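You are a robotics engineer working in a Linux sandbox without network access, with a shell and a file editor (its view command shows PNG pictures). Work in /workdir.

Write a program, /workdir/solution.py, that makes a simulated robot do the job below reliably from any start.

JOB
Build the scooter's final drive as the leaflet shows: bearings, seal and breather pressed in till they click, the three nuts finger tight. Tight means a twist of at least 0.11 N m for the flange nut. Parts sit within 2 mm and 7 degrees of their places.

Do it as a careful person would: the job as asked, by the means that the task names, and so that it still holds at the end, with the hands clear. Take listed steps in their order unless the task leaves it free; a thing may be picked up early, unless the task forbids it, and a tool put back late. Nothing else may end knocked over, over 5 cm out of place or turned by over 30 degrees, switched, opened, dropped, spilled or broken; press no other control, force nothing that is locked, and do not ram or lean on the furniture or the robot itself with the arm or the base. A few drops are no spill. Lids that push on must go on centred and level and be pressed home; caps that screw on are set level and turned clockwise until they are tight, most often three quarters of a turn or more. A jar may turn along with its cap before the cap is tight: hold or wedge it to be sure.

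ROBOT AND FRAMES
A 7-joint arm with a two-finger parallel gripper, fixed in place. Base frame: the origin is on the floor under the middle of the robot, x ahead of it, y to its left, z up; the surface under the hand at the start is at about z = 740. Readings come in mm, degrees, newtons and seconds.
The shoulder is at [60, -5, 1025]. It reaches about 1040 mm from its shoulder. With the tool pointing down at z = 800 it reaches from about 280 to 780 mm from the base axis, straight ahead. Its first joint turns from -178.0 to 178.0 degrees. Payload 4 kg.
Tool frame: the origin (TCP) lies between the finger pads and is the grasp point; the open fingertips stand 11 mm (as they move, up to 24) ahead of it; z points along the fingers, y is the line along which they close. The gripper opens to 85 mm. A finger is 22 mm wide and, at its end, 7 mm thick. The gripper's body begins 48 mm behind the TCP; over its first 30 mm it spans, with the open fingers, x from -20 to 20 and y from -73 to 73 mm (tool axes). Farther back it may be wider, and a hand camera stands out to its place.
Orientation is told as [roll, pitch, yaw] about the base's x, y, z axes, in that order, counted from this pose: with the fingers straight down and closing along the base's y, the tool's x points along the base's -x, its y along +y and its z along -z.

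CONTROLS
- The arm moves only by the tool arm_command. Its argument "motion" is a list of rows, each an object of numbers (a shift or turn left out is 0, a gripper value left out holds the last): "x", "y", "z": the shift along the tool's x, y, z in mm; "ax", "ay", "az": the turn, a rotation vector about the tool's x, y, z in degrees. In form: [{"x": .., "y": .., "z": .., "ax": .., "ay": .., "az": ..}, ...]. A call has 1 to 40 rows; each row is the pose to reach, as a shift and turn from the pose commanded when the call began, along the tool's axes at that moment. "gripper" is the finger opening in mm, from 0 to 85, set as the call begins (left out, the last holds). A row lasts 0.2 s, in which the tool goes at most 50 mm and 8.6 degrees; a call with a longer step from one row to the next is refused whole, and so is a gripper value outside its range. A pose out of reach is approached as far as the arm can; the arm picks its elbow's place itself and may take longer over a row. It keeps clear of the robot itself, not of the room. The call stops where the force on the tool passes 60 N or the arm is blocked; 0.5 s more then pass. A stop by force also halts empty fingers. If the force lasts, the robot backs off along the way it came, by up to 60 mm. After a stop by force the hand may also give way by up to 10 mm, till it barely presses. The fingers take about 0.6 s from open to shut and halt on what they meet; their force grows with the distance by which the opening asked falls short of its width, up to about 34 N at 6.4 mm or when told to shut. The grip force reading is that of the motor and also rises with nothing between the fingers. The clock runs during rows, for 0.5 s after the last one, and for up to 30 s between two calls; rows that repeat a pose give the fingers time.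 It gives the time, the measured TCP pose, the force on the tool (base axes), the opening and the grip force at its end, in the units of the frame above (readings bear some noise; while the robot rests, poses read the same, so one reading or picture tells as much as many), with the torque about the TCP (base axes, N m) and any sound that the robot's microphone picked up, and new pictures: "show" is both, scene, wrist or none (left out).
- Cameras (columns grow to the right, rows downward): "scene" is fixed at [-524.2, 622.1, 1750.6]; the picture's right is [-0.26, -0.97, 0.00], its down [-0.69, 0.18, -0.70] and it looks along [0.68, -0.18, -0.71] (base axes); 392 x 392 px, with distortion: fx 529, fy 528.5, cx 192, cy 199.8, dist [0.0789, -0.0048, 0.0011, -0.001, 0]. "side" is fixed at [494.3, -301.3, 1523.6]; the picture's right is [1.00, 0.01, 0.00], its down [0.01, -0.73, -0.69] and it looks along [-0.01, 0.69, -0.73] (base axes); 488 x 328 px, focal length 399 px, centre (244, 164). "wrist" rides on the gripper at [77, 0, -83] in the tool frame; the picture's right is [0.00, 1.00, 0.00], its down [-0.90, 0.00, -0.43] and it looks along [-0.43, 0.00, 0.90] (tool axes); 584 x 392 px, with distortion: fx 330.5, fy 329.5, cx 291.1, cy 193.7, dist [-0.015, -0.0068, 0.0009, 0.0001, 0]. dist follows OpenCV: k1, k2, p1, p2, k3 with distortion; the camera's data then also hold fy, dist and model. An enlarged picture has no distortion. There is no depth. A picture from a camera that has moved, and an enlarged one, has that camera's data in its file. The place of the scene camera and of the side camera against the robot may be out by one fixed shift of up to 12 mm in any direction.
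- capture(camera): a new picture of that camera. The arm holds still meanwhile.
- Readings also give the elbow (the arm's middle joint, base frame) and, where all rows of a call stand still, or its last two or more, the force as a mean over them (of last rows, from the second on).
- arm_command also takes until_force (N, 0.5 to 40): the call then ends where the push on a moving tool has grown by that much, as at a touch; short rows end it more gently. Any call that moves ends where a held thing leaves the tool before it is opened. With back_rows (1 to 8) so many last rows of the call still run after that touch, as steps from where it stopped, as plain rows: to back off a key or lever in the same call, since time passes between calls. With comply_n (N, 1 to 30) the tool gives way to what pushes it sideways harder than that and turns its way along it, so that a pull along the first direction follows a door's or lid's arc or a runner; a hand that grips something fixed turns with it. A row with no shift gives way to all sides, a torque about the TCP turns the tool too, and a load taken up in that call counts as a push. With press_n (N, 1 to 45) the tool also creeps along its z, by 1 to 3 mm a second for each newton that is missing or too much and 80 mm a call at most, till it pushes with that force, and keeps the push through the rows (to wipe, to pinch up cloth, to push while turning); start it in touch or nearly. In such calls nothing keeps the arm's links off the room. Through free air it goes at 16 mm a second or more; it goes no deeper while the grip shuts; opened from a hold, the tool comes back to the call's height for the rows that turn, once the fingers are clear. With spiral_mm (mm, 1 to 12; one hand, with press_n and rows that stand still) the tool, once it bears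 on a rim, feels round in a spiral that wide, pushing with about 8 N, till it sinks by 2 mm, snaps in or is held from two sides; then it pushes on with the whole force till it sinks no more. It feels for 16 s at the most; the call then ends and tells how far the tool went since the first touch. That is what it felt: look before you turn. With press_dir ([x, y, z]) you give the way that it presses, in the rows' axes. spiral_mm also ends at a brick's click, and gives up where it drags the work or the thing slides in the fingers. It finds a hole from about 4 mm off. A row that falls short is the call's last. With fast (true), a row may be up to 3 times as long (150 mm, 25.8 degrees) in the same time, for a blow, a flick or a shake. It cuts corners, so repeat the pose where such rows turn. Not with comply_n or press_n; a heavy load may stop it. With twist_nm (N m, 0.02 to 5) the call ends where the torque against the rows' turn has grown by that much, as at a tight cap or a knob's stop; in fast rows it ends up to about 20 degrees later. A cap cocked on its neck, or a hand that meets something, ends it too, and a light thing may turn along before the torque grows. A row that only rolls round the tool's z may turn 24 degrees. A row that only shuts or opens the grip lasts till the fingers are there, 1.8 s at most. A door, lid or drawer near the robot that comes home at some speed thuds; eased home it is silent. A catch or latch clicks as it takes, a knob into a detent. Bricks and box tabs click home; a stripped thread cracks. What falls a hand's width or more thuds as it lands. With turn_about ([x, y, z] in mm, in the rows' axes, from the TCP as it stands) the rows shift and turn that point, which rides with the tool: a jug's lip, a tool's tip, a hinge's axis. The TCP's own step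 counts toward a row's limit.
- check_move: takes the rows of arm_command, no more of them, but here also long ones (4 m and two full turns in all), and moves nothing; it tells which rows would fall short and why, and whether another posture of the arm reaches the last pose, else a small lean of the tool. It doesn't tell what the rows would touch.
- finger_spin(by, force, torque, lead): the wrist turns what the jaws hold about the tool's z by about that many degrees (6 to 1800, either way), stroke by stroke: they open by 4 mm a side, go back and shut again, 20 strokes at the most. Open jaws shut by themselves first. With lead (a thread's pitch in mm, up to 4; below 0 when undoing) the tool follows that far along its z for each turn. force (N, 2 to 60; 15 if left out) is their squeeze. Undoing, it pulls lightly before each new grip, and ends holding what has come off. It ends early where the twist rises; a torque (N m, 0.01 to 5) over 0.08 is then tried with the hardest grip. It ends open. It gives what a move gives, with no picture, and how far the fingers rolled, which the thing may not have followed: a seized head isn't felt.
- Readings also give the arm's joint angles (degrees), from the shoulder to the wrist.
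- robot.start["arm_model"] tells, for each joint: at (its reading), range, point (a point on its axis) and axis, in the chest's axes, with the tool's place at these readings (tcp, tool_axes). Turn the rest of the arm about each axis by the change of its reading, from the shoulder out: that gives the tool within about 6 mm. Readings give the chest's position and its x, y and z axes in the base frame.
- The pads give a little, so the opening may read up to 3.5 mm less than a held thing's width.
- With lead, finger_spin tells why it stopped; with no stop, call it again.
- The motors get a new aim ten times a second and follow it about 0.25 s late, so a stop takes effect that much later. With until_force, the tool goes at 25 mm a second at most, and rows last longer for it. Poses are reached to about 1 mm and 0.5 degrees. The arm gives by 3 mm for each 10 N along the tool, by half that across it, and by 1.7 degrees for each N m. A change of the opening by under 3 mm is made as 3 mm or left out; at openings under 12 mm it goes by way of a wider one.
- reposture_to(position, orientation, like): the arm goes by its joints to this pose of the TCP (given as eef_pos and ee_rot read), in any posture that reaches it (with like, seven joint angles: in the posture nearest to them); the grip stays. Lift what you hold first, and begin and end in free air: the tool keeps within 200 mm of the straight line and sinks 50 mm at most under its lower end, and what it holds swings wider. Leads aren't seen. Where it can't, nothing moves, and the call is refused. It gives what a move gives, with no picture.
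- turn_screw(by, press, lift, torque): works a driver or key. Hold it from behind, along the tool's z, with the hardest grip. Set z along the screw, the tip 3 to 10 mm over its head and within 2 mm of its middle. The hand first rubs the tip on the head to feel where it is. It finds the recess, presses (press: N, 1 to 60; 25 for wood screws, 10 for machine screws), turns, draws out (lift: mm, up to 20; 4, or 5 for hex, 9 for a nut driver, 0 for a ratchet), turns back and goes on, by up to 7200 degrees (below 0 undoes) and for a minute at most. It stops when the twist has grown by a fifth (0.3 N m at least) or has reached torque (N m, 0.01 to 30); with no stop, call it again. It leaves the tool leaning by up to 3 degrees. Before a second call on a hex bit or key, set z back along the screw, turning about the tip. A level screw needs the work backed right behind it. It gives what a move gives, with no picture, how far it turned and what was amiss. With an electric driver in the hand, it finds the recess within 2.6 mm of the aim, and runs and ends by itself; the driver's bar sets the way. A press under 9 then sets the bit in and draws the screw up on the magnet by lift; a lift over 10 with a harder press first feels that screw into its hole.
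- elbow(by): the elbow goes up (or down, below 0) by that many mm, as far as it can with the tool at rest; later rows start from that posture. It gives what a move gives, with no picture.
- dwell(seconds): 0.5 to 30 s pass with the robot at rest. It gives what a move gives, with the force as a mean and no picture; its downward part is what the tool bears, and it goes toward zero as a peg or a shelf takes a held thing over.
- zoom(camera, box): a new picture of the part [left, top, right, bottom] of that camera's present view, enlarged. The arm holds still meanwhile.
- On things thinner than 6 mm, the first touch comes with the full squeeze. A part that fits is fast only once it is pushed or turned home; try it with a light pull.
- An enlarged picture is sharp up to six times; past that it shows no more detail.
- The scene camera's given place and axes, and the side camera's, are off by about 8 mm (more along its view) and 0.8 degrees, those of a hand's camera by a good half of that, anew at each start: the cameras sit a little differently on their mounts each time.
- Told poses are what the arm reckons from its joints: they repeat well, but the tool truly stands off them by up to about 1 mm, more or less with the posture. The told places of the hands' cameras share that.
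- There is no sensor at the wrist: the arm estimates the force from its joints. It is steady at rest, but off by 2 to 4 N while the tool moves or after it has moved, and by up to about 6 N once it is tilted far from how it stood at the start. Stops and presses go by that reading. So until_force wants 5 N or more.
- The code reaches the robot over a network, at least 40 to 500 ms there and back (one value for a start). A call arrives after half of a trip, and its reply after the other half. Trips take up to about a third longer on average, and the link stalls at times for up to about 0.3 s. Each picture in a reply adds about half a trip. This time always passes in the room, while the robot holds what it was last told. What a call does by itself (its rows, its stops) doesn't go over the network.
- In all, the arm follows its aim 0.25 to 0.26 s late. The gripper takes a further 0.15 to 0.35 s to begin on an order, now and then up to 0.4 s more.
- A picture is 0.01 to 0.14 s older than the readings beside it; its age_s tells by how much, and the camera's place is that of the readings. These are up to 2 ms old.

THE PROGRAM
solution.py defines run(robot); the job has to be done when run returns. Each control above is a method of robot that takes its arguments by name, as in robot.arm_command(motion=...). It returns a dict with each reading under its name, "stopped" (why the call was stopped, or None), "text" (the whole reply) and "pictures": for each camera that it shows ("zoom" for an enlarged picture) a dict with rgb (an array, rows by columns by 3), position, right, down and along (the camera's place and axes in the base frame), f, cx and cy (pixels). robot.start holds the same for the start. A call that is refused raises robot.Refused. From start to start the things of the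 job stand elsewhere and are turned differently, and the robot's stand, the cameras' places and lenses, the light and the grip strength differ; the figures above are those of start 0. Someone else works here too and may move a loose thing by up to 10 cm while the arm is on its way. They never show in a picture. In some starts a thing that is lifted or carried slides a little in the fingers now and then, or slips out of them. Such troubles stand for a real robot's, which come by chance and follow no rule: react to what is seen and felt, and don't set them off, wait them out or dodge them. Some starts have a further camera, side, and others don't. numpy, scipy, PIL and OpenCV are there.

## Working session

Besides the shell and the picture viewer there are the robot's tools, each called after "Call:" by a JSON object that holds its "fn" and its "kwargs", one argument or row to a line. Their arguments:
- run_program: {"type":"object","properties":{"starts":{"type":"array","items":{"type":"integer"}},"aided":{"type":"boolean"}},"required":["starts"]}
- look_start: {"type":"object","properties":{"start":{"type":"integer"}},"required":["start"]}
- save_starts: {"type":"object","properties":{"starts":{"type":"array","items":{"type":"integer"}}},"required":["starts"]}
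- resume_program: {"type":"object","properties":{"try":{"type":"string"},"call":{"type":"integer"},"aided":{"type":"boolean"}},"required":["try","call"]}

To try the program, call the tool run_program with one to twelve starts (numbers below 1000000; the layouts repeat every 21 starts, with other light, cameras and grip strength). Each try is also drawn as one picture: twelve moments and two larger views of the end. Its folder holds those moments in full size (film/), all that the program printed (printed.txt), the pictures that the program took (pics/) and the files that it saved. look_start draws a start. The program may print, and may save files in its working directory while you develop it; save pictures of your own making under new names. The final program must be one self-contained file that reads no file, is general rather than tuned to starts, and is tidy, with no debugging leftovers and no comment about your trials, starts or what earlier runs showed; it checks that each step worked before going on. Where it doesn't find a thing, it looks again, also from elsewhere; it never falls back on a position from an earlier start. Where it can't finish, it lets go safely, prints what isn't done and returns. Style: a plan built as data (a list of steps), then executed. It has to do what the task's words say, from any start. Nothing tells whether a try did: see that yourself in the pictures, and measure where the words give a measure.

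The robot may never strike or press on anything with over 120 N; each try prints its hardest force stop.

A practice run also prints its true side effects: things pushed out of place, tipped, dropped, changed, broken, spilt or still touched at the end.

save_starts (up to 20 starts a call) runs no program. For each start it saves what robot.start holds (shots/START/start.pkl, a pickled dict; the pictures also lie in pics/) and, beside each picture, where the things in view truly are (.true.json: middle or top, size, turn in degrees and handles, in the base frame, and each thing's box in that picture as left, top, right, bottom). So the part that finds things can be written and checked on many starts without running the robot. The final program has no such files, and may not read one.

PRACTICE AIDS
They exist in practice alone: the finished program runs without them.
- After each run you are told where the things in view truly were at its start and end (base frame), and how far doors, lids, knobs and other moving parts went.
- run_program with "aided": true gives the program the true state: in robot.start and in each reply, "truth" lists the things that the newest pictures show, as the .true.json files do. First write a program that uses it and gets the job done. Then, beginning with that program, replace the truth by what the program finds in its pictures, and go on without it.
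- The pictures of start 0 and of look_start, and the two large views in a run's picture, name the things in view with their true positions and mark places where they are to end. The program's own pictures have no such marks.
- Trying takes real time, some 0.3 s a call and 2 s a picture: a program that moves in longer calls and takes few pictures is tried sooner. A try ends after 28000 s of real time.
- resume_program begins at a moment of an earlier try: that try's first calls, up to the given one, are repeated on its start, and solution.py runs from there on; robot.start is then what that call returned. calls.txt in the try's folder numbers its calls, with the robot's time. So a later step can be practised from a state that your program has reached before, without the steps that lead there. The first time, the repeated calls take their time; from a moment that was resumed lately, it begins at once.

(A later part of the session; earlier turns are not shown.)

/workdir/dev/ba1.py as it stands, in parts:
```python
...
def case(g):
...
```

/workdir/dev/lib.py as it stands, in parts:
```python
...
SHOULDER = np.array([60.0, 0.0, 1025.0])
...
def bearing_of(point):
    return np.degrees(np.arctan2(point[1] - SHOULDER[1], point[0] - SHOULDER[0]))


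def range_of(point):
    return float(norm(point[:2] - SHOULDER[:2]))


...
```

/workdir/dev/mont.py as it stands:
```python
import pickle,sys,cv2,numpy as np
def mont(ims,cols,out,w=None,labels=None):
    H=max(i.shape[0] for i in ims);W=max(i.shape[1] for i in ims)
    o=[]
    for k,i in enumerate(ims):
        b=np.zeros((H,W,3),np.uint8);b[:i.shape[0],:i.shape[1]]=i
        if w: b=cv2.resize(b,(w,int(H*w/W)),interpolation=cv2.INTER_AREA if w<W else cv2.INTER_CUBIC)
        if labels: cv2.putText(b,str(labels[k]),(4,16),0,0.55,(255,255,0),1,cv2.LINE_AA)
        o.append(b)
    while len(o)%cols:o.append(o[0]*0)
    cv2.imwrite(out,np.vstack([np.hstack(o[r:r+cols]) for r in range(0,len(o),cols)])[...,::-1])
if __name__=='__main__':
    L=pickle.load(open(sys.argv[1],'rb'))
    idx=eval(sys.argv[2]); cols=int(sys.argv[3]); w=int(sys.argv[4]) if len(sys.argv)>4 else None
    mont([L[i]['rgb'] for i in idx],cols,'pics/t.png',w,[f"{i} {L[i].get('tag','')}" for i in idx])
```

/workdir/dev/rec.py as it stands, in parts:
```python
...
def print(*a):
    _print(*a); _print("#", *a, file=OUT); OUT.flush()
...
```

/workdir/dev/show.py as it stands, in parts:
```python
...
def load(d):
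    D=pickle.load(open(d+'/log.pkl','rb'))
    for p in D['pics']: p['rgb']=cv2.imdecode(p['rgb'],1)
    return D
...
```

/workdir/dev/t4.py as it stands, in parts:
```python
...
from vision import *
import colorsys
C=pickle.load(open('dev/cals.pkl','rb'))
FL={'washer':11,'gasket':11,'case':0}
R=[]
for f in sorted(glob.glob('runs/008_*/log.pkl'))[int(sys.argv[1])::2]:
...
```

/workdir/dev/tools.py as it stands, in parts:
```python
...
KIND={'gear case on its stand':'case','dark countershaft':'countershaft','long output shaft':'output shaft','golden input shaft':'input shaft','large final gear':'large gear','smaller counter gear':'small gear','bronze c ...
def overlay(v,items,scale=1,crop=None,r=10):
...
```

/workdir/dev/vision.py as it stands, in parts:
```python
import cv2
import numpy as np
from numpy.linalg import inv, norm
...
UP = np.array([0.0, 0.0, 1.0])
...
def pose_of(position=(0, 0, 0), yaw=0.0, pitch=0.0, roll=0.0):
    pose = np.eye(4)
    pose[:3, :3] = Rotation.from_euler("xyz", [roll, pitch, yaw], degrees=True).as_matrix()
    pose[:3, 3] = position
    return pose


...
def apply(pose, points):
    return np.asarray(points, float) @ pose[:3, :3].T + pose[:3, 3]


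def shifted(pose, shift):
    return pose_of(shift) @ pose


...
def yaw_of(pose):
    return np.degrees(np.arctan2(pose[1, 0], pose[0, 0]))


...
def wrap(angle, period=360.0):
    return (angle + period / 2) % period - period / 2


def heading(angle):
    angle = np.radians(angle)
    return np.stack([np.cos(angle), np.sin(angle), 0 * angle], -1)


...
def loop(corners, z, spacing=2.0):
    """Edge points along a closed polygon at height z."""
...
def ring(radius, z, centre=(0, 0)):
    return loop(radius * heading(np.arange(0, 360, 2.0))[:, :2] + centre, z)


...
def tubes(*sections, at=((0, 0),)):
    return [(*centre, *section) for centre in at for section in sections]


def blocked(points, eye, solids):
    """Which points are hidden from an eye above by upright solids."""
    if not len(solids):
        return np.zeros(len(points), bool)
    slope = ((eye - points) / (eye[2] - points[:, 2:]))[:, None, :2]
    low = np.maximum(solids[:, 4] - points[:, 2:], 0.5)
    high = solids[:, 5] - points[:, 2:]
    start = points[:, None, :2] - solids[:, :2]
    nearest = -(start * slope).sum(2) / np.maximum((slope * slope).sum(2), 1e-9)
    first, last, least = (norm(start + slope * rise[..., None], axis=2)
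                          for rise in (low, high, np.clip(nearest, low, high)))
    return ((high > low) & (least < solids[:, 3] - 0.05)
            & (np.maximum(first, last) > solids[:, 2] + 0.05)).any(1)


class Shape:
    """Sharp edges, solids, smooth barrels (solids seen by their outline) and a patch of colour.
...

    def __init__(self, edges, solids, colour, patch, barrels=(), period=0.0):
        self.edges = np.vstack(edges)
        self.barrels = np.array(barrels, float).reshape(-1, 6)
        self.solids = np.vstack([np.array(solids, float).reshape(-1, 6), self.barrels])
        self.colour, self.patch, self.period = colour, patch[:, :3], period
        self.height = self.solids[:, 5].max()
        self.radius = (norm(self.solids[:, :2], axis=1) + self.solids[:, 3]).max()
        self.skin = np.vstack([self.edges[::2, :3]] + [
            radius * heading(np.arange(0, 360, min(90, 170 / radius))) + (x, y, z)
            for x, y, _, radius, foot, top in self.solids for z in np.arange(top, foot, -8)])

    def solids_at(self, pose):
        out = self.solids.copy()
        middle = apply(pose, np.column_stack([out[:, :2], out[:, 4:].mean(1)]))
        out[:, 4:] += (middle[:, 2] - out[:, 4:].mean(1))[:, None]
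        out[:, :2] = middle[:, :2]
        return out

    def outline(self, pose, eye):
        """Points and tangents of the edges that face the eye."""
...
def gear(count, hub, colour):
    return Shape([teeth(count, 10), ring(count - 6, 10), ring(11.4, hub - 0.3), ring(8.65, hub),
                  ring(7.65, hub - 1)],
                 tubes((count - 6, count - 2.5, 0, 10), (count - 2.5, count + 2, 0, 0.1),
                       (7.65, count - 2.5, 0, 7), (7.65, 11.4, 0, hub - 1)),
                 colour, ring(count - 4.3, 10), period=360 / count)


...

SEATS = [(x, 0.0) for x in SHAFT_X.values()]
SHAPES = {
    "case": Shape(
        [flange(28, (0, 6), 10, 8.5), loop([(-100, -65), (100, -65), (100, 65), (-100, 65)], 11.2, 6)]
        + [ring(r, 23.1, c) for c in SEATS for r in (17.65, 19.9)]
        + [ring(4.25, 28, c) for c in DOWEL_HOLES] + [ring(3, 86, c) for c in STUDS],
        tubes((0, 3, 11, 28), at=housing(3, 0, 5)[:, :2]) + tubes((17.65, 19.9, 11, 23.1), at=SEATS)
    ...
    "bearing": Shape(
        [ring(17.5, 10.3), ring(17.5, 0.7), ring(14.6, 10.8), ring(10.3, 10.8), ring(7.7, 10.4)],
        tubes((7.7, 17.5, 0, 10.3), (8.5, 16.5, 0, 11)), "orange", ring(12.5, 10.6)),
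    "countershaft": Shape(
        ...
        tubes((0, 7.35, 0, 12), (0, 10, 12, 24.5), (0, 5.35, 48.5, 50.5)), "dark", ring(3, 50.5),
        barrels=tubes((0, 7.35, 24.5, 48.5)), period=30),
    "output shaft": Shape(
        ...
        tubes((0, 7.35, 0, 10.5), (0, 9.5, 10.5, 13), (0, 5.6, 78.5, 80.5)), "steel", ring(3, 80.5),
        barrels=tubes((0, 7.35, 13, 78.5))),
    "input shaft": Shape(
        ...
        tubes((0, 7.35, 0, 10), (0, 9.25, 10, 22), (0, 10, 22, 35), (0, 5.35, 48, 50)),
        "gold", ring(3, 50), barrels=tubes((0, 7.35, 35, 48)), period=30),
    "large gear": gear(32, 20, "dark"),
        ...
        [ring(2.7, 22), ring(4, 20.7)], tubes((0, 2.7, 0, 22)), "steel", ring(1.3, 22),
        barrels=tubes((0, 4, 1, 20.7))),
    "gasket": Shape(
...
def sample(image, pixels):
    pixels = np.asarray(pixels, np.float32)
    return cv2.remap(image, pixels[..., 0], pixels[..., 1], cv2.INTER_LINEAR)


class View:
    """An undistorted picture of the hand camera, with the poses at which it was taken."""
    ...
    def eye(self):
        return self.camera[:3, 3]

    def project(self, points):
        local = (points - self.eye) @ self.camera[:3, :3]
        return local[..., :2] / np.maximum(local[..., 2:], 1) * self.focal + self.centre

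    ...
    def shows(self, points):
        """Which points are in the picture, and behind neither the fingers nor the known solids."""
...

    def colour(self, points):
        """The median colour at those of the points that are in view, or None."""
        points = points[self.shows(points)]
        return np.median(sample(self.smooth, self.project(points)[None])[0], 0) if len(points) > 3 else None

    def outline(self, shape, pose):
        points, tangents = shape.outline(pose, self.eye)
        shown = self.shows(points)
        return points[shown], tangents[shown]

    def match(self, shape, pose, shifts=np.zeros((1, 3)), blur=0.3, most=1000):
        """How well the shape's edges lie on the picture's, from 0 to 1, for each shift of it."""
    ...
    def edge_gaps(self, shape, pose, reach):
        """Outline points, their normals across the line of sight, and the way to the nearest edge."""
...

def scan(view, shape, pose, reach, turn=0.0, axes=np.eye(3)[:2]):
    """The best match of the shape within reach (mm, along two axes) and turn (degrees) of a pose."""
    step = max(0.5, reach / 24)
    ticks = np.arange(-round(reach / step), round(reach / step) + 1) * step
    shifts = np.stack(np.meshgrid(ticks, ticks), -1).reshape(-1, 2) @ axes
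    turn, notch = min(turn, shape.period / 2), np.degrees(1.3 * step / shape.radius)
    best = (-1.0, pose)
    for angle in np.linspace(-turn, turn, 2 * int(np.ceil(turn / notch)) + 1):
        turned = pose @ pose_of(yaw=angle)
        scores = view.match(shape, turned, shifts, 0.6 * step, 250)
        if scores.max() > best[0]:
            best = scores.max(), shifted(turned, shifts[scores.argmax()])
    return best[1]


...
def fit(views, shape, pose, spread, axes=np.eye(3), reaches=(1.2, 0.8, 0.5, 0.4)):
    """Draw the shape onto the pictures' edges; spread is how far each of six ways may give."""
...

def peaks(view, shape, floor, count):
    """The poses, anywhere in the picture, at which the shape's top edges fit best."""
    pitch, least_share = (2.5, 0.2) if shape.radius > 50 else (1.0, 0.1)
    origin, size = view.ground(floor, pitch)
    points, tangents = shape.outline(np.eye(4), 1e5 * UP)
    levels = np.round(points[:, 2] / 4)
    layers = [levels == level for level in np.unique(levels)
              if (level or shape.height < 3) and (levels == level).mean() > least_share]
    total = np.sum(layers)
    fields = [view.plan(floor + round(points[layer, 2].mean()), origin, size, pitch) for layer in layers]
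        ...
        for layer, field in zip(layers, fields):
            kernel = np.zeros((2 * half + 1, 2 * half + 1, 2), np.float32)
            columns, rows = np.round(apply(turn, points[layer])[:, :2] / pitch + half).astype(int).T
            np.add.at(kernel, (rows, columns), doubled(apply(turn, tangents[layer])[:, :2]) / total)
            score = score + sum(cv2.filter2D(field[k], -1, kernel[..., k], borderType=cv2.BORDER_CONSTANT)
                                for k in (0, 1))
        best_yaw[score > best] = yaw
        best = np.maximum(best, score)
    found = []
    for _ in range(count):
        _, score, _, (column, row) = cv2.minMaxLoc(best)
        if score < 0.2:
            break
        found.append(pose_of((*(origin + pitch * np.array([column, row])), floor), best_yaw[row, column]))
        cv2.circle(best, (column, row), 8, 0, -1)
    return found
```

View /workdir/pics/t.png

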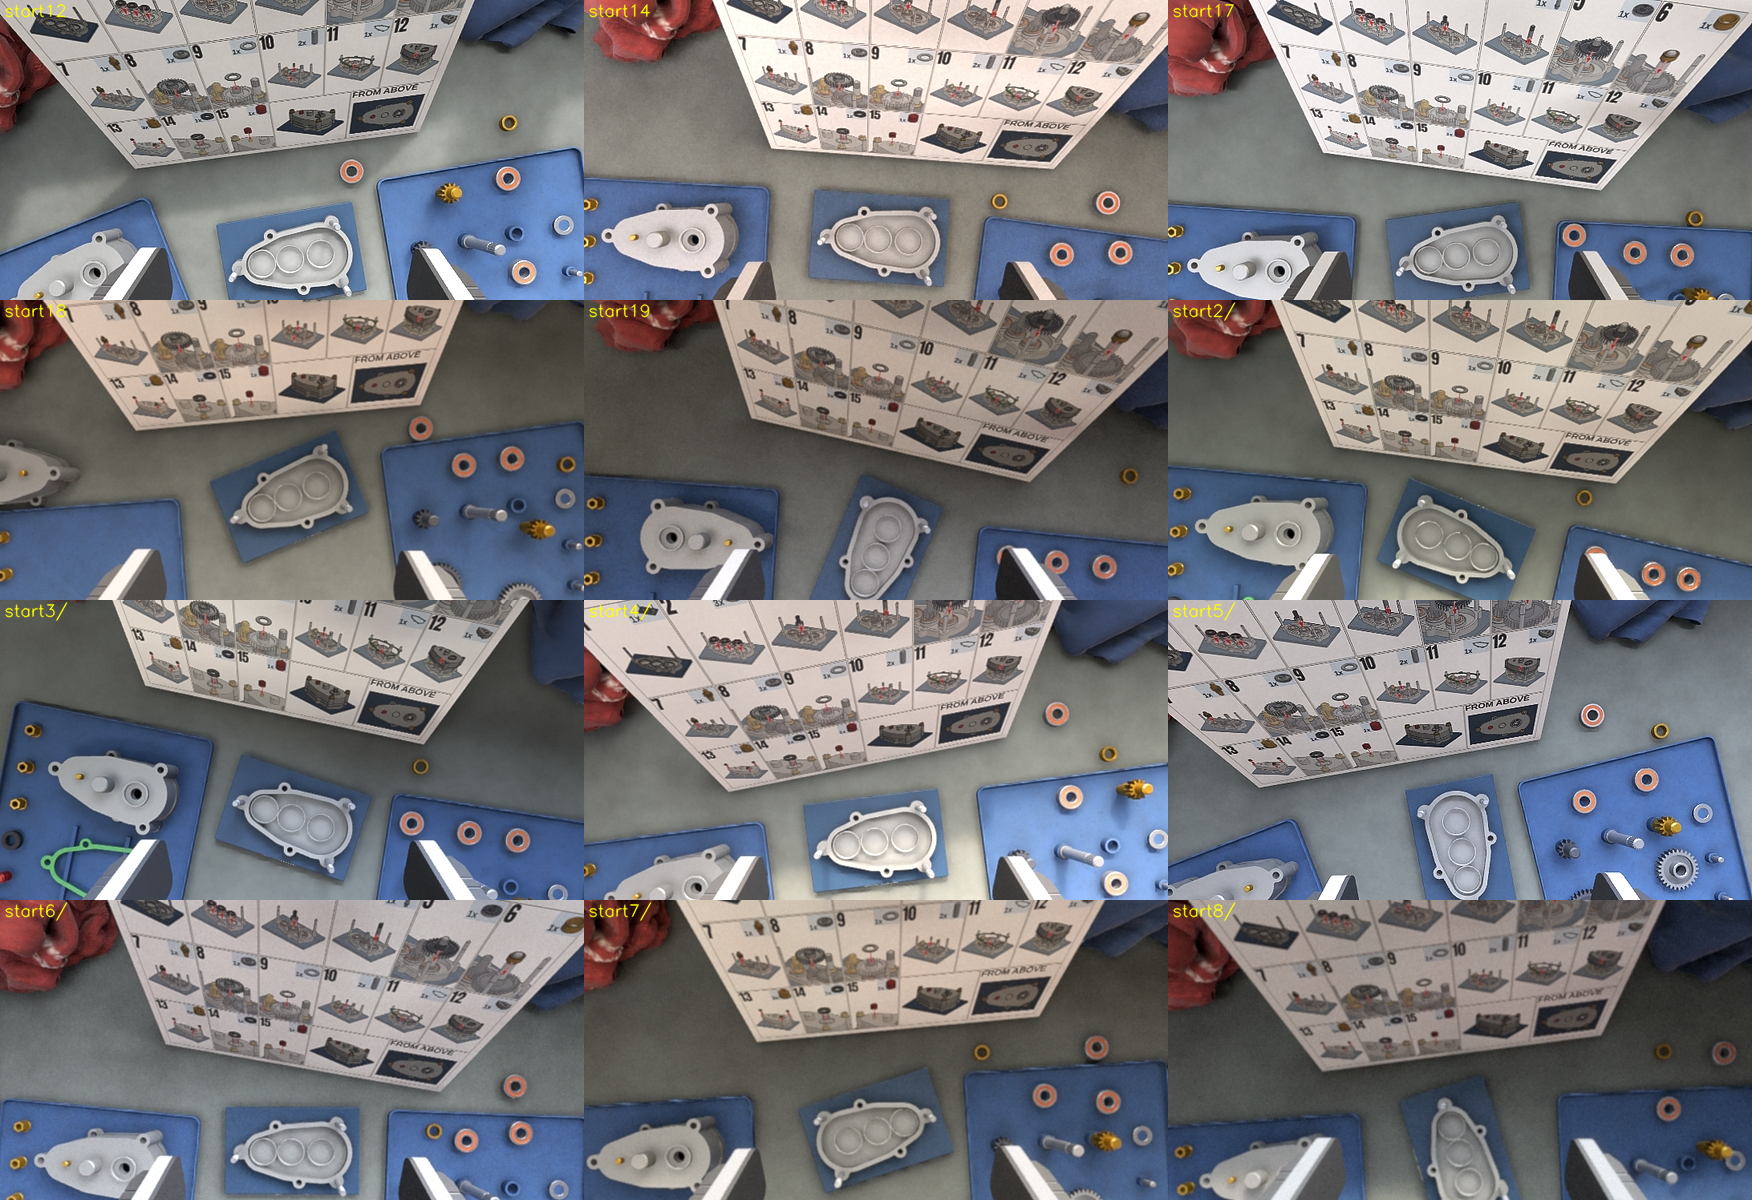

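```bash
cd /workdir; cat > dev/t7.py <<'E'
from tools import *
from vision import *
C=pickle.load(open('dev/cals.pkl','rb'))
def board(W=400,lean=62,z0=1.0,H=290):
    up=np.array([np.cos(np.radians(lean)),0,np.sin(np.radians(lean))]);E=[]
    for y in np.arange(-W/2+3,W/2,6): E.append([0,y,z0,0,1,0])
    for s in np.arange(3,H,5):
        for y in(-W/2,W/2): E.append([*(up*s+[0,y,z0]),*up])
    return Shape([np.array(E)],[(0,0,0,1,0,1)],'x',np.zeros((1,3)),period=360)
f='runs/008_start7/log.pkl';L=pickle.load(open(f,'rb'));cor,case=C[f];v=View(L[2],85,cor)
def ray(v,u,w): return v.camera[:3,:3]@[(u-v.centre[0])/v.focal,(w-v.centre[1])/v.focal,1]
def onz(v,u,w,z): d=ray(v,u,w);return v.eye+d*(z-v.eye[2])/d[2]
a,b=onz(v,173,143,742),onz(v,456,118,742);print(a,b,norm(a-b));yaw=np.degrees(np.arctan2(*(a-b)[1::-1]))-90
pose=pose_of([*((a+b)/2)[:2],case[2,3]],yaw)
V=[View(L[i],85,cor) for i in (2,0,10,12)]
best=[]
for W in (390,395,400,405,410):
  for lean in (56,59,62,65,68,71):
    S=board(W,lean);p=fit(V,S,pose,(9,9,3,0,0,5),reaches=(8,5,3,2));best.append((np.mean([x.match(S,p)[0] for x in V]),W,lean,p[2,3]-case[2,3]))
print(np.array(sorted(best)[-4:]))
E
python3 dev/t7.py
```

```text
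[764.32 133.4  742.  ] [ 773.39 -292.    742.  ] 425.4971906402825
[[  0.83 400.    62.     2.29]
 [  0.84 410.    56.    10.06]
 [  0.89 410.    62.     2.38]
 [  0.93 410.    59.     8.35]]
```

```bash
cd /workdir; cat >> dev/t7.py <<'E'
best=[]
for W in (410,414,418,422,426):
  for lean in (58,60,62,64,66,68):
    S=board(W,lean);p=fit(V,S,pose,(9,9,3,0,0,5),reaches=(8,5,3,2));best.append((np.mean([x.match(S,p)[0] for x in V]),W,lean,p[2,3]-case[2,3],np.mean([np.mean(abs(x.edge_gaps(S,p,3)[2])) for x in V])))
print(np.array(sorted(best)[-6:]))
_,W,lean,dz,_=sorted(best)[-1];S=board(W,lean);p=fit(V,S,pose,(9,9,3,0,0,5),reaches=(8,5,3,2))
mont([overlay(x,[(S,p)],r=16) for x in V],2,'pics/t.png')
E
python3 dev/t7.py | tail -6
```

```text
[[  0.93 410.    60.     6.66   0.38]
 [  0.95 418.    62.     2.73   0.62]
 [  0.96 418.    58.     9.45   0.55]
 [  0.97 422.    60.     2.78   0.43]
 [  0.97 422.    62.     0.06   0.59]
 [  0.98 418.    60.     6.93   0.39]]
```

View /workdir/pics/t.png

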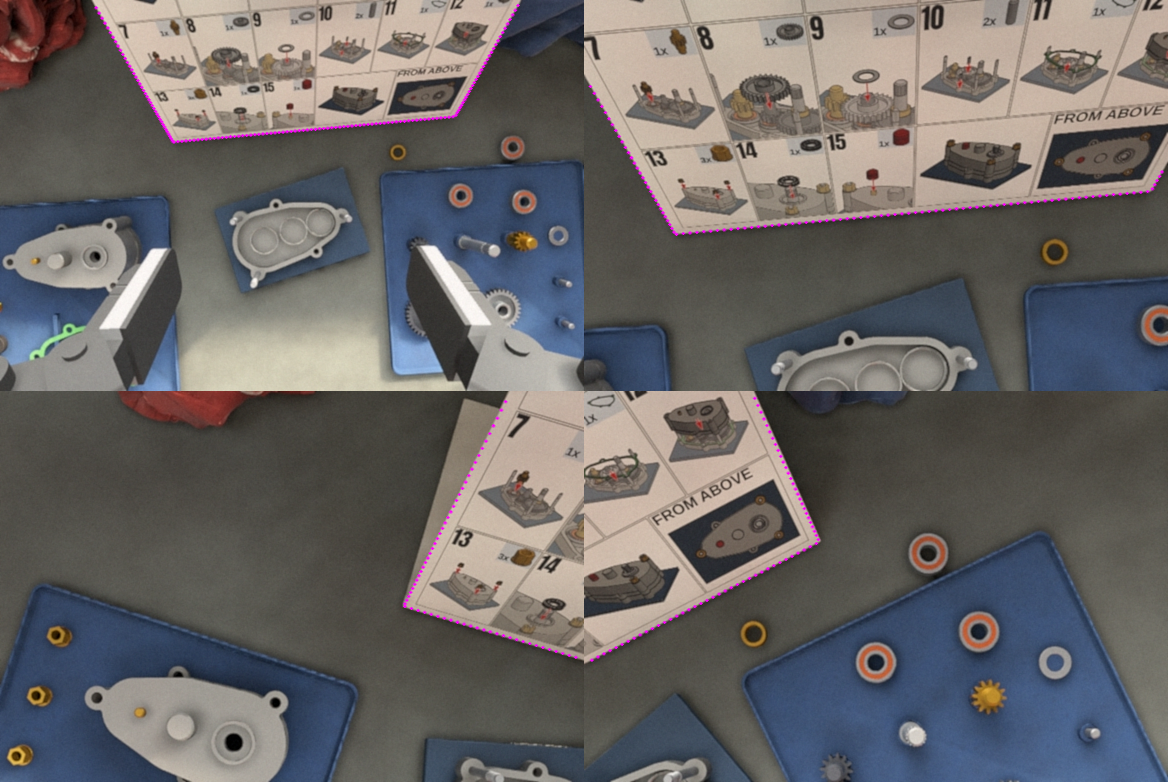

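```bash
cd /workdir; cat > dev/t8.py <<'E'
from tools import *
from lib import *
import json
for s in range(21):
    st=pickle.load(open(f'shots/{s}/start.pkl','rb'));T=[]
    for f in glob.glob(f'shots/{s}/pics/*.true.json'): T+=json.load(open(f))['things']
    c=np.array([t for t in T if 'gear case on' in t['name']][0]['centre']);out=[]
    for n in ('scene','side'):
        if n not in st['pictures']: continue
        p=st['pictures'][n];hsv=cv2.cvtColor(np.ascontiguousarray(p['rgb']),cv2.COLOR_RGB2HSV)
        v,u=np.nonzero(cv2.inRange(hsv,(98,85,60),(120,255,255)))
        d=np.outer((u-p['cx'])/p['f'],p['right'])+np.outer((v-p['cy'])/p['f'],p['down'])+p['along']
        P=p['position']+d*((744-p['position'][2])/d[:,2:]);r=norm(P[:,:2]-SHOULDER[:2],axis=1);P=P[(r>350)&(r<800)]
        B=np.degrees(np.arctan2(P[:,1],P[:,0]-60))
        out+=[len(P),round(float(np.mean(np.percentile(B,[5,95]))-bearing_of(c)))]
    print(s,'case',round(bearing_of(c)),round(range_of(c)),'tcp',round(bearing_of(st['eef_pos'])),out)
E
python3 dev/t8.py
```

```text
0 case 46 632 tcp 27 [15648, 3, 15471, -1]
1 case -51 531 tcp -77 [17393, -2, 11582, 3]
2 case 53 547 tcp 26 [19067, -8, 12485, -1]
3 case 57 581 tcp 54 [19957, -8, 12995, -1]
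4 case 38 554 tcp 16 [21394, -1, 11959, 6]
5 case 32 546 tcp 16 [17247, 6, 13621, 12]
6 case 47 541 tcp 13 [18352, 6, 18995, -2]
7 case -4 564 tcp -28 [13192, 6, 10457, 0]
8 case 42 530 tcp 38 [17780, -4, 11424, 5]
9 case 43 637 tcp 63 [18859, -4, 9029, 2]
10 case 51 523 tcp 78 [21284, -3, 7701, -2]
11 case 52 521 tcp 59 [19243, 3, 15412, -6]
12 case 35 525 tcp 54 [16262, -2, 13216, 7]
13 case 46 576 tcp 74 [14805, -1, 12350, -2]
14 case 53 559 tcp 9 [16264, 0, 17807, -4]
15 case 51 610 tcp -3 [14016, 2, 11924, -2]
16 case 47 588 tcp 76 [19962, -3, 11082, 7]
17 case 3 533 tcp -24 [16400, 3, 6526, 2]
18 case 37 611 tcp 54 [23044, 1, 6833, 2]
19 case 54 528 tcp 75 [20336, -5, 10896, 1]
20 case 45 631 tcp -8 [15560, -18, 12034, 4]
```

```bash
cd /workdir; python3 - <<'E'
s=open('dev/vision.py').read()
s=s.replace('''def peaks(view, shape, floor, count):
    """The poses, anywhere in the picture, at which the shape's top edges fit best."""''','''def peaks(view, shape, floor, count, taken=()):
    """The poses, anywhere in the picture but on taken ground, at which the shape's top edges fit best."""''')
s=s.replace('''    found = []
    for _ in range(count):
        _, score''','''    for x, y, _, radius, _, _ in taken:
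        cell = (np.array([x, y]) - origin) / pitch
        cv2.circle(best, (int(cell[0]), int(cell[1])), int((radius + 4) / pitch), 0, -1)
    found = []
    for _ in range(count):
        _, score''')
s=s.replace('''    def colour(self, points):
        """The median colour at those of the points that are in view, or None."""
        points = points[self.shows(points)]
        return np.median(sample(self.smooth, self.project(points)[None])[0], 0) if len(points) > 3 else None
''','''    def has_colour(self, shape, pose):
        """Whether the shape's patch shows in its colour."""
        patch = apply(pose, shape.patch)
        around = apply(pose, ring(shape.radius + 6, 0)[:, :3])
        seen = [points[self.shows(points)] for points in (patch, around)]
        if min(map(len, seen)) < 4:
            return True
        inside, outside = (np.median(sample(self.smooth, self.project(points)[None])[0], 0) for points in seen)
        hue, saturation, value = colorsys.rgb_to_hsv(*inside)
        hue = wrap(360 * hue)
        return {"warm": saturation > 0.22 and 12 < hue < 65,
                "red": saturation > 0.35 and -25 < hue < 14,
                "green": saturation > 0.18 and 80 < hue < 170,
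                "steel": saturation < 0.25 and value > 90 and inside[0] > 1.1 * outside[0],
                "dark": saturation < 0.3 and value < 215}[shape.colour]

    def share(self, shape, pose):
        """How much of the shape's outline is in view."""
        return self.shows(shape.outline(pose, self.eye)[0]).mean()
''')
s=s.replace('"orange", ring','"warm", ring').replace('"gold", ring','"warm", ring').replace("import cv2\n","import colorsys\n\nimport cv2\n",1)
s=s.replace('''SEATS = [(x, 0.0)''','''def leaflet():
    """An A3 board that leans back along x from its foot."""
    slant = pose_of((0, 0, 5), pitch=-60)
    border = loop([(0, -210), (0, 210), (297, 210), (297, -210)], 0, 6)
    border = np.hstack([apply(slant, border[:, :3]), border[:, 3:] @ slant[:3, :3].T])
    shape = Shape([border], tubes((0, 1, 0, 1), at=[(0, 210)]), "steel", border, period=360)
    shape.skin = apply(slant, np.stack(np.meshgrid(range(0, 300, 8), range(-210, 211, 10), 0), -1).reshape(-1, 3))
    return shape


SEATS = [(x, 0.0)''')
s=s.replace('''SHAPES = {
''','''SHAPES = {
    "leaflet": leaflet(),
''')
s=s.replace('''        self.skin = np.vstack([self.edges[::2, :3]] + [
            radius * heading(np.arange(0, 360, min(90, 170 / radius))) + (x, y, z)
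            for x, y, _, radius, foot, top in self.solids for z in np.arange(top, foot, -8)])
''','''        skin = np.vstack([self.edges[:, :3]] + [
            radius * heading(np.arange(0, 360, min(90, 170 / radius))) + (x, y, z)
            for x, y, _, radius, foot, top in self.solids for z in np.arange(top, foot, -10)])
        self.skin = skin[np.unique(np.round(skin / 3), axis=0, return_index=True)[1]]
''')
s+='''

def detect(views, shape, floors, count, taken):
    """Up to count poses of the shape, standing on one of the floors, on which the pictures agree."""
    tried, found = [], []
    for view in views:
        for pose in peaks(view, shape, floors[0], count + 1, taken):
            if any(norm(pose[:2, 3] - other[:2, 3]) < 6 for other in tried):
                continue
            pose = fit([view], shape, scan(view, shape, pose, 2.5, 2), (2, 2, 0, 0, 0, 3), reaches=(1.5, 1))
            witnesses = [other for other in views if other.share(shape, pose) > 0.6]
            if not witnesses or np.mean([other.has_colour(shape, pose) for other in witnesses]) < 0.5:
                continue
            sight = view.eye - apply(pose, shape.height * UP)
            choices = [fit(witnesses, shape, shifted(pose, sight / sight[2] * (floor - pose[2, 3])),
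                           (2, 2, 0, 0, 0, 3), reaches=(1.5, 1)) for floor in floors]
            scores = [np.mean([other.match(shape, choice)[0] for other in witnesses]) for choice in choices]
            found.append((max(scores), choices[int(np.argmax(scores))]))
            if max(scores) > 0.6:
                tried.append(pose)
    kept = []
    for score, pose in sorted(found, key=lambda entry: -entry[0]):
        if score > 0.55 * shape.usual and all(norm(pose[:2, 3] - other[:2, 3]) > 15 for other in kept):
            kept.append(pose)
    return kept[:count]
'''
s=s.replace("barrels=(), period=0.0):","barrels=(), period=0.0, usual=0.9):").replace("self.colour, self.patch, self.period = colour, patch[:, :3], period","self.colour, self.patch, self.period, self.usual = colour, patch[:, :3], period, usual")
s=s.replace("period=360 / count)","period=360 / count, usual=0.75)")
s=s.replace("barrels=tubes((0, 7.35, 24.5, 48.5)), period=30)","barrels=tubes((0, 7.35, 24.5, 48.5)), period=30, usual=0.55)")
s=s.replace("barrels=tubes((0, 7.35, 35, 48)), period=30)","barrels=tubes((0, 7.35, 35, 48)), period=30, usual=0.65)")
s=s.replace("barrels=tubes((0, 7.35, 13, 78.5)))","barrels=tubes((0, 7.35, 13, 78.5)), usual=0.75)")
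s=s.replace("barrels=tubes((0, 4, 1, 20.7)))","barrels=tubes((0, 4, 1, 20.7)), usual=0.75)")
s=s.replace("ring(17.5, 10.3), ring(17.5, 0.7)","ring(17.45, 9.8), ring(17.45, 1.2)").replace("tubes((7.7, 17.5, 0, 10.3)","tubes((7.7, 17.45, 0, 9.8)")
open('dev/vision.py','w').write(s)
E
cat > dev/t9.py <<'E'
from tools import *
from vision import *
C=pickle.load(open('dev/cals.pkl','rb'))
STOCK={"cover":1,"gasket":1,"large gear":1,"small gear":1,"bearing":3,"input shaft":1,"nut":3,"breather":1,"collar":1,"output shaft":1,"countershaft":1,"washer":1,"seal":1,"dowel":2}
for f in sorted(glob.glob('runs/008_*/log.pkl'))[int(sys.argv[1])::2]:
    L=pickle.load(open(f,'rb'));cor,case=C[f];fl=case[2,3]
    T={(t['name'],tuple(t['centre'])):t for p in L[:16] for t in p['truth']}
    V=[View(L[i],85,cor) for i in (0,1,8,9,10,11,12,13,14,15)]
    t0=time.time();taken=SHAPES['case'].solids_at(case);out=[]
    b=np.degrees(np.arctan2(case[1,3],case[0,3]-60));v=View(L[2],85,cor);S=SHAPES['leaflet']
    lf=fit([v],S,scan(v,S,pose_of(case[:3,3]+190*heading(b),b),110,28),(9,9,0,0,0,5),reaches=(6,3,2));out.append('leaf %.2f %s'%(v.match(S,lf)[0],np.round(apply(inv(lf),case[:3,3])[:2])))
    for k,n in STOCK.items():
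        S=SHAPES[k]
        for v in V: v.solids=taken[taken[:,5]>fl+20]
        P=detect(V,S,[fl+11] if k in('washer','gasket') else [fl+4.3,fl],n,taken)
        tt=[t for t in T.values() if KIND[t['name']]==k]
        for t in tt:
            e=min([norm(p[:3,3]-[*t['centre'][:2],t['foot_top_z'][0]+fl-740]) for p in P]+[999])
            if e>2.5: out.append('%s ERR %.0f'%(k,e))
        if len(P)<n: out.append(k+' missing')
        for p in P:
            taken=np.vstack([taken,S.solids_at(p)])
            if not tt: out.append('%s %s'%(k[:4],np.round(p[:2,3])))
    print(f[9:16],round(time.time()-t0),out,flush=True)
E
export OMP_NUM_THREADS=1 OPENBLAS_NUM_THREADS=1; (python3 dev/t9.py 0 & python3 dev/t9.py 1; wait)
```

```text
start14 50 ['leaf 0.99 [-121.   40.]', 'brea [-54. 575.]', 'output shaft ERR 4', 'seal [-19. 617.]', 'dowel ERR 4']
start12 52 ['leaf 0.98 [-158.   -0.]', 'brea [ 74. 454.]', 'collar ERR 4', 'output shaft ERR 3', 'countershaft ERR 4', 'seal [105. 500.]', 'dowel ERR 3']
start18 50 ['leaf 0.99 [-117.   -7.]', 'brea [ 79. 522.]', 'output shaft ERR 3', 'seal [120. 558.]']
start17 52 ['leaf 0.99 [-123.  -10.]', 'brea [381. 449.]', 'seal [438. 449.]', 'dowel ERR 4', 'dowel ERR 5']
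start2/ 50 ['leaf 0.99 [-119.   13.]', 'cover ERR 4', 'large gear ERR 5', 'brea [-30. 576.]', 'countershaft ERR 4', 'seal [  7. 616.]', 'dowel ERR 4', 'dowel ERR 4']
start19 50 ['leaf 0.99 [-153.  -14.]', 'bearing ERR 4', 'brea [-54. 563.]', 'countershaft ERR 4', 'seal [-18. 605.]', 'dowel ERR 4', 'dowel ERR 5']
start4/ 49 ['leaf 0.99 [-112.   10.]', 'bearing ERR 4', 'brea [ 47. 491.]', 'countershaft ERR 4', 'seal [ 87. 530.]']
start3/ 47 ['leaf 0.99 [-146.  -45.]', 'brea [-25. 646.]', 'output shaft ERR 5', 'seal [ 13. 685.]']
start6/ 48 ['leaf 0.98 [-124.   -7.]', 'large gear ERR 4', 'bearing ERR 3', 'brea [ -4. 548.]', 'output shaft ERR 4', 'countershaft ERR 4', 'seal [ 38. 585.]', 'dowel ERR 4']
start5/ 49 ['leaf 0.99 [-139.  -68.]', 'bearing ERR 4', 'brea [ 68. 476.]', 'collar ERR 4', 'output shaft ERR 3', 'seal [102. 520.]']
start8/ 46 ['leaf 0.98 [-146.   22.]', 'cover ERR 4', 'gasket ERR 999', 'gasket missing', 'bearing ERR 4', 'brea [597. 501.]', 'output shaft ERR 4', 'countershaft ERR 4', 'seal [ 67. 539.]', 'dowel ERR 4']
start7/ 47 ['leaf 0.99 [-146.   46.]', 'brea [426. 410.]', 'countershaft ERR 4', 'seal [482. 410.]']
```

```bash
cd /workdir; python3 - <<'E'
s=open('dev/vision.py').read()
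s=s.replace('''    if not len(solids):
        return np.zeros(len(points), bool)
    slope = ((eye - points) / (eye[2] - points[:, 2:]))[:, None, :2]
''','''    if not len(solids) or not len(points):
        return np.zeros(len(points), bool)
    slope = ((eye - points) / (eye[2] - points[:, 2:]))[:, None, :2]
    swept = np.vstack([points[:, :2], points[:, :2] + slope[:, 0] * (solids[:, 5].max() - points[:, 2:])])
    solids = solids[((solids[:, :2] + solids[:, 3:4] > swept.min(0))
                     & (solids[:, :2] - solids[:, 3:4] < swept.max(0))).all(1) & (solids[:, 5] > points[:, 2].min())]
''')
open('dev/vision.py','w').write(s)
E
python3 dev/mont.py runs/008_start8/log.pkl "[8,9,10,11]" 2 584
```

```text
(no output)
```

View /workdir/pics/t.png

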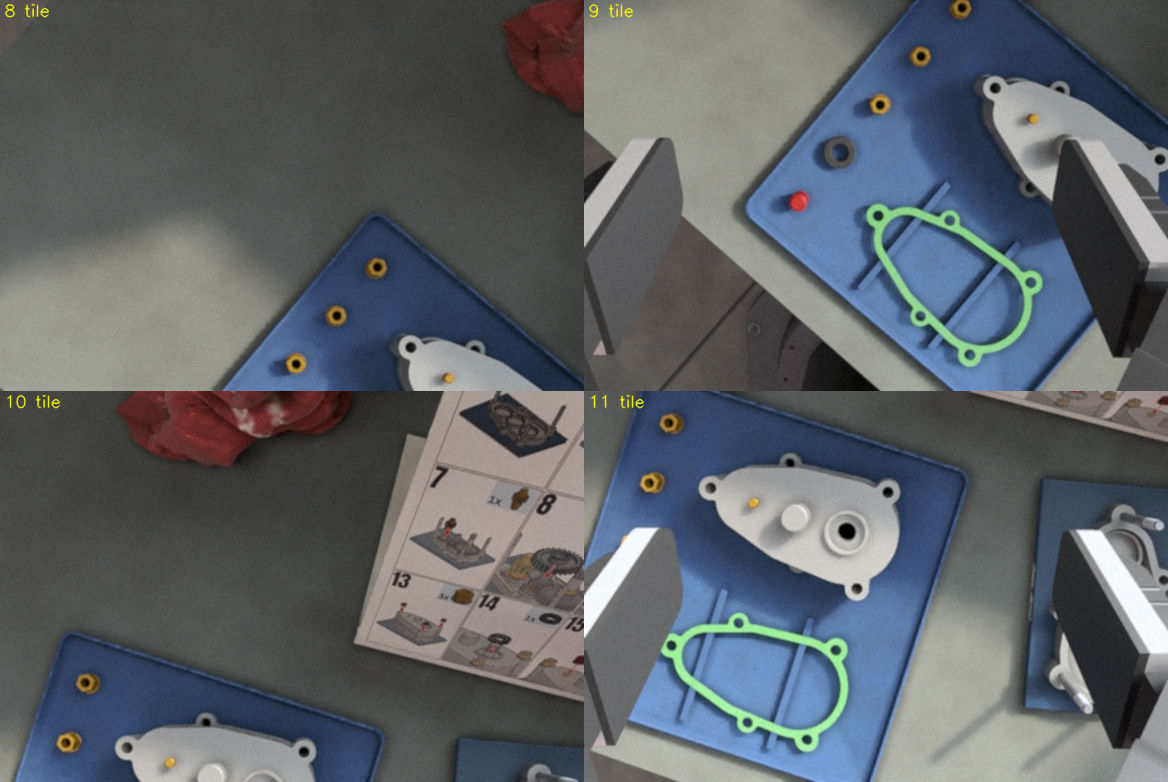

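```bash
cd /workdir; python3 - <<'E'
s=open('dev/vision.py').read()
a=s.index("    tried, found = [], []");b=s.index("            witnesses = [")
s=s[:a]+'''    tried, found = [], []
    for view in views:
        hits = [pose for pose in peaks(view, shape, floors[0], 12, taken) if view.has_colour(shape, pose)]
        for pose in hits[:count + 1]:
            if any(norm(pose[:2, 3] - other[:2, 3]) < 6 for other in tried):
                continue
            pose = scan(view, shape, pose, 2 + shape.radius / 12, 4, step=0.7 + shape.radius / 150)
            pose = fit([view], shape, pose, (2, 2, 0, 0, 0, 3), reaches=(1.5, 1))
'''+s[b:]
s=s.replace("def scan(view, shape, pose, reach, turn=0.0, axes=np.eye(3)[:2]):","def scan(view, shape, pose, reach, turn=0.0, axes=np.eye(3)[:2], step=0.5):").replace("step = max(0.5, reach / 24)","step = max(step, reach / 24)")
s=s.replace("        if score < 0.2:\n","        if score < max(0.2, 0.5 * top):\n").replace("    found = []\n    for _ in range(count):","    found, top = [], best.max()\n    for _ in range(count):")
s=s.replace('''        if min(map(len, seen)) < 4:
            return True
''','''        if min(map(len, seen)) < 4:
            return False
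''')
open('dev/vision.py','w').write(s)
E
sed -i 's/if e>2.5/if e>6/; /if not tt: out.append/d' dev/t9.py; cat >> dev/t9.py <<'E'
E
sed -i "s/^            taken=np.vstack(\[taken,S.solids_at(p)\])/&\n            if k=='breather': br=p[:2,3]\n            if k=='seal': out.append('seal-br %.0f'%norm(br-p[:2,3]))/" dev/t9.py
export OMP_NUM_THREADS=1 OPENBLAS_NUM_THREADS=1; (python3 dev/t9.py 0 & python3 dev/t9.py 1; wait)
```

```text
start14 32 ['leaf 0.99 [-121.   40.]', 'seal-br 55']
start12 33 ['leaf 0.98 [-158.   -0.]', 'seal-br 56']
start18 31 ['leaf 0.99 [-117.   -7.]', 'seal-br 55']
start17 33 ['leaf 0.99 [-123.  -10.]', 'seal-br 56']
start2/ 30 ['leaf 0.99 [-119.   13.]', 'seal-br 55']
start19 29 ['leaf 0.99 [-153.  -14.]', 'seal-br 56']
start4/ 32 ['leaf 0.99 [-112.   10.]', 'seal-br 56']
start3/ 32 ['leaf 0.99 [-146.  -45.]', 'seal-br 55']
start6/ 32 ['leaf 0.98 [-124.   -7.]', 'seal-br 56']
start5/ 33 ['leaf 0.99 [-139.  -68.]', 'seal-br 56']
start8/ 31 ['leaf 0.98 [-146.   22.]', 'gasket ERR 999', 'gasket missing', 'seal-br 56']
start7/ 32 ['leaf 0.99 [-146.   46.]', 'seal-br 56']
```

```bash
cd /workdir; cat > dev/t10.py <<'E'
from tools import *
from vision import *
C=pickle.load(open('dev/cals.pkl','rb'));f='runs/008_start8/log.pkl'
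L=pickle.load(open(f,'rb'));cor,case=C[f];S=SHAPES['gasket'];ims=[]
for i in (9,11):
    v=View(L[i],85,cor);P=peaks(v,S,751.5,3)
    for p in P:
        q=fit([v],S,scan(v,S,p,9,4,step=1.2),(2,2,0,0,0,3),reaches=(1.5,1))
        print(p[:3,3],yaw_of(p),v.has_colour(S,p),v.match(S,p),q[:3,3],yaw_of(q),v.has_colour(S,q),v.match(S,q))
print([t for t in L[9]['truth'] if 'gasket' in t['name']])
E
python3 dev/t10.py
```

```text
[149.21 431.56 751.5 ] -43.51648351648352 True [0.9] [150.01 431.91 751.5 ] -43.67254135727894 True [0.94]
[259.21 539.06 751.5 ] -39.56043956043956 False [0.28] [252.41 538.36 751.5 ] -43.204615113929286 False [0.43]
[ 54.21 536.56 751.5 ] 31.648351648351646 False [0.23] [ 55.03 534.1  751.5 ] 28.845878294252966 False [0.26]
[253.45 535.18 751.5 ] -43.51648351648352 False [0.25] [253.09 537.39 751.5 ] -45.21015902050372 False [0.31]
[150.95 430.18 751.5 ] -43.51648351648352 True [0.85] [150.34 431.82 751.5 ] -43.99271900365118 True [0.94]
[233.45 545.18 751.5 ] -47.47252747252748 False [0.12] [236.8  536.38 751.5 ] -48.24757409296634 False [0.23]
[{'name': 'green case gasket', 'centre': [149.0, 431.0, 752.0], 'size': [170.0, 102.0, 2.0], 'yaw': -44.0, 'tilt': 0, 'foot_top_z': [751.0, 752.0]}]
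```

```bash
cd /workdir; cat >> dev/t10.py <<'E'
V=[View(L[i],85,cor) for i in (0,1,8,9,10,11,12,13,14,15)];p=pose_of([150,431.9,751.6],-43.8)
print([(round(v.share(S,p),2),v.has_colour(S,p),v.match(S,p)) for v in V])
print(detect(V,S,[751.6],1,np.zeros((0,6))))
E
python3 dev/t10.py | tail -6
```

```text
[253.45 535.18 751.5 ] -43.51648351648352 False [0.25] [253.09 537.39 751.5 ] -45.21015902050372 False [0.31]
[150.95 430.18 751.5 ] -43.51648351648352 True [0.85] [150.34 431.82 751.5 ] -43.99271900365118 True [0.94]
[233.45 545.18 751.5 ] -47.47252747252748 False [0.12] [236.8  536.38 751.5 ] -48.24757409296634 False [0.23]
[{'name': 'green case gasket', 'centre': [149.0, 431.0, 752.0], 'size': [170.0, 102.0, 2.0], 'yaw': -44.0, 'tilt': 0, 'foot_top_z': [751.0, 752.0]}]
[(np.float64(0.0), False, array([0.])), (np.float64(0.0), False, array([0.])), (np.float64(0.0), False, array([0.])), (np.float64(0.54), np.True_, array([0.94])), (np.float64(0.0), False, array([0.])), (np.float64(0.49), np.True_, array([0.94])), (np.float64(0.0), False, array([0.])), (np.float64(0.0), False, array([0.])), (np.float64(0.0), False, array([0.])), (np.float64(0.0), False, array([0.]))]
[]
```

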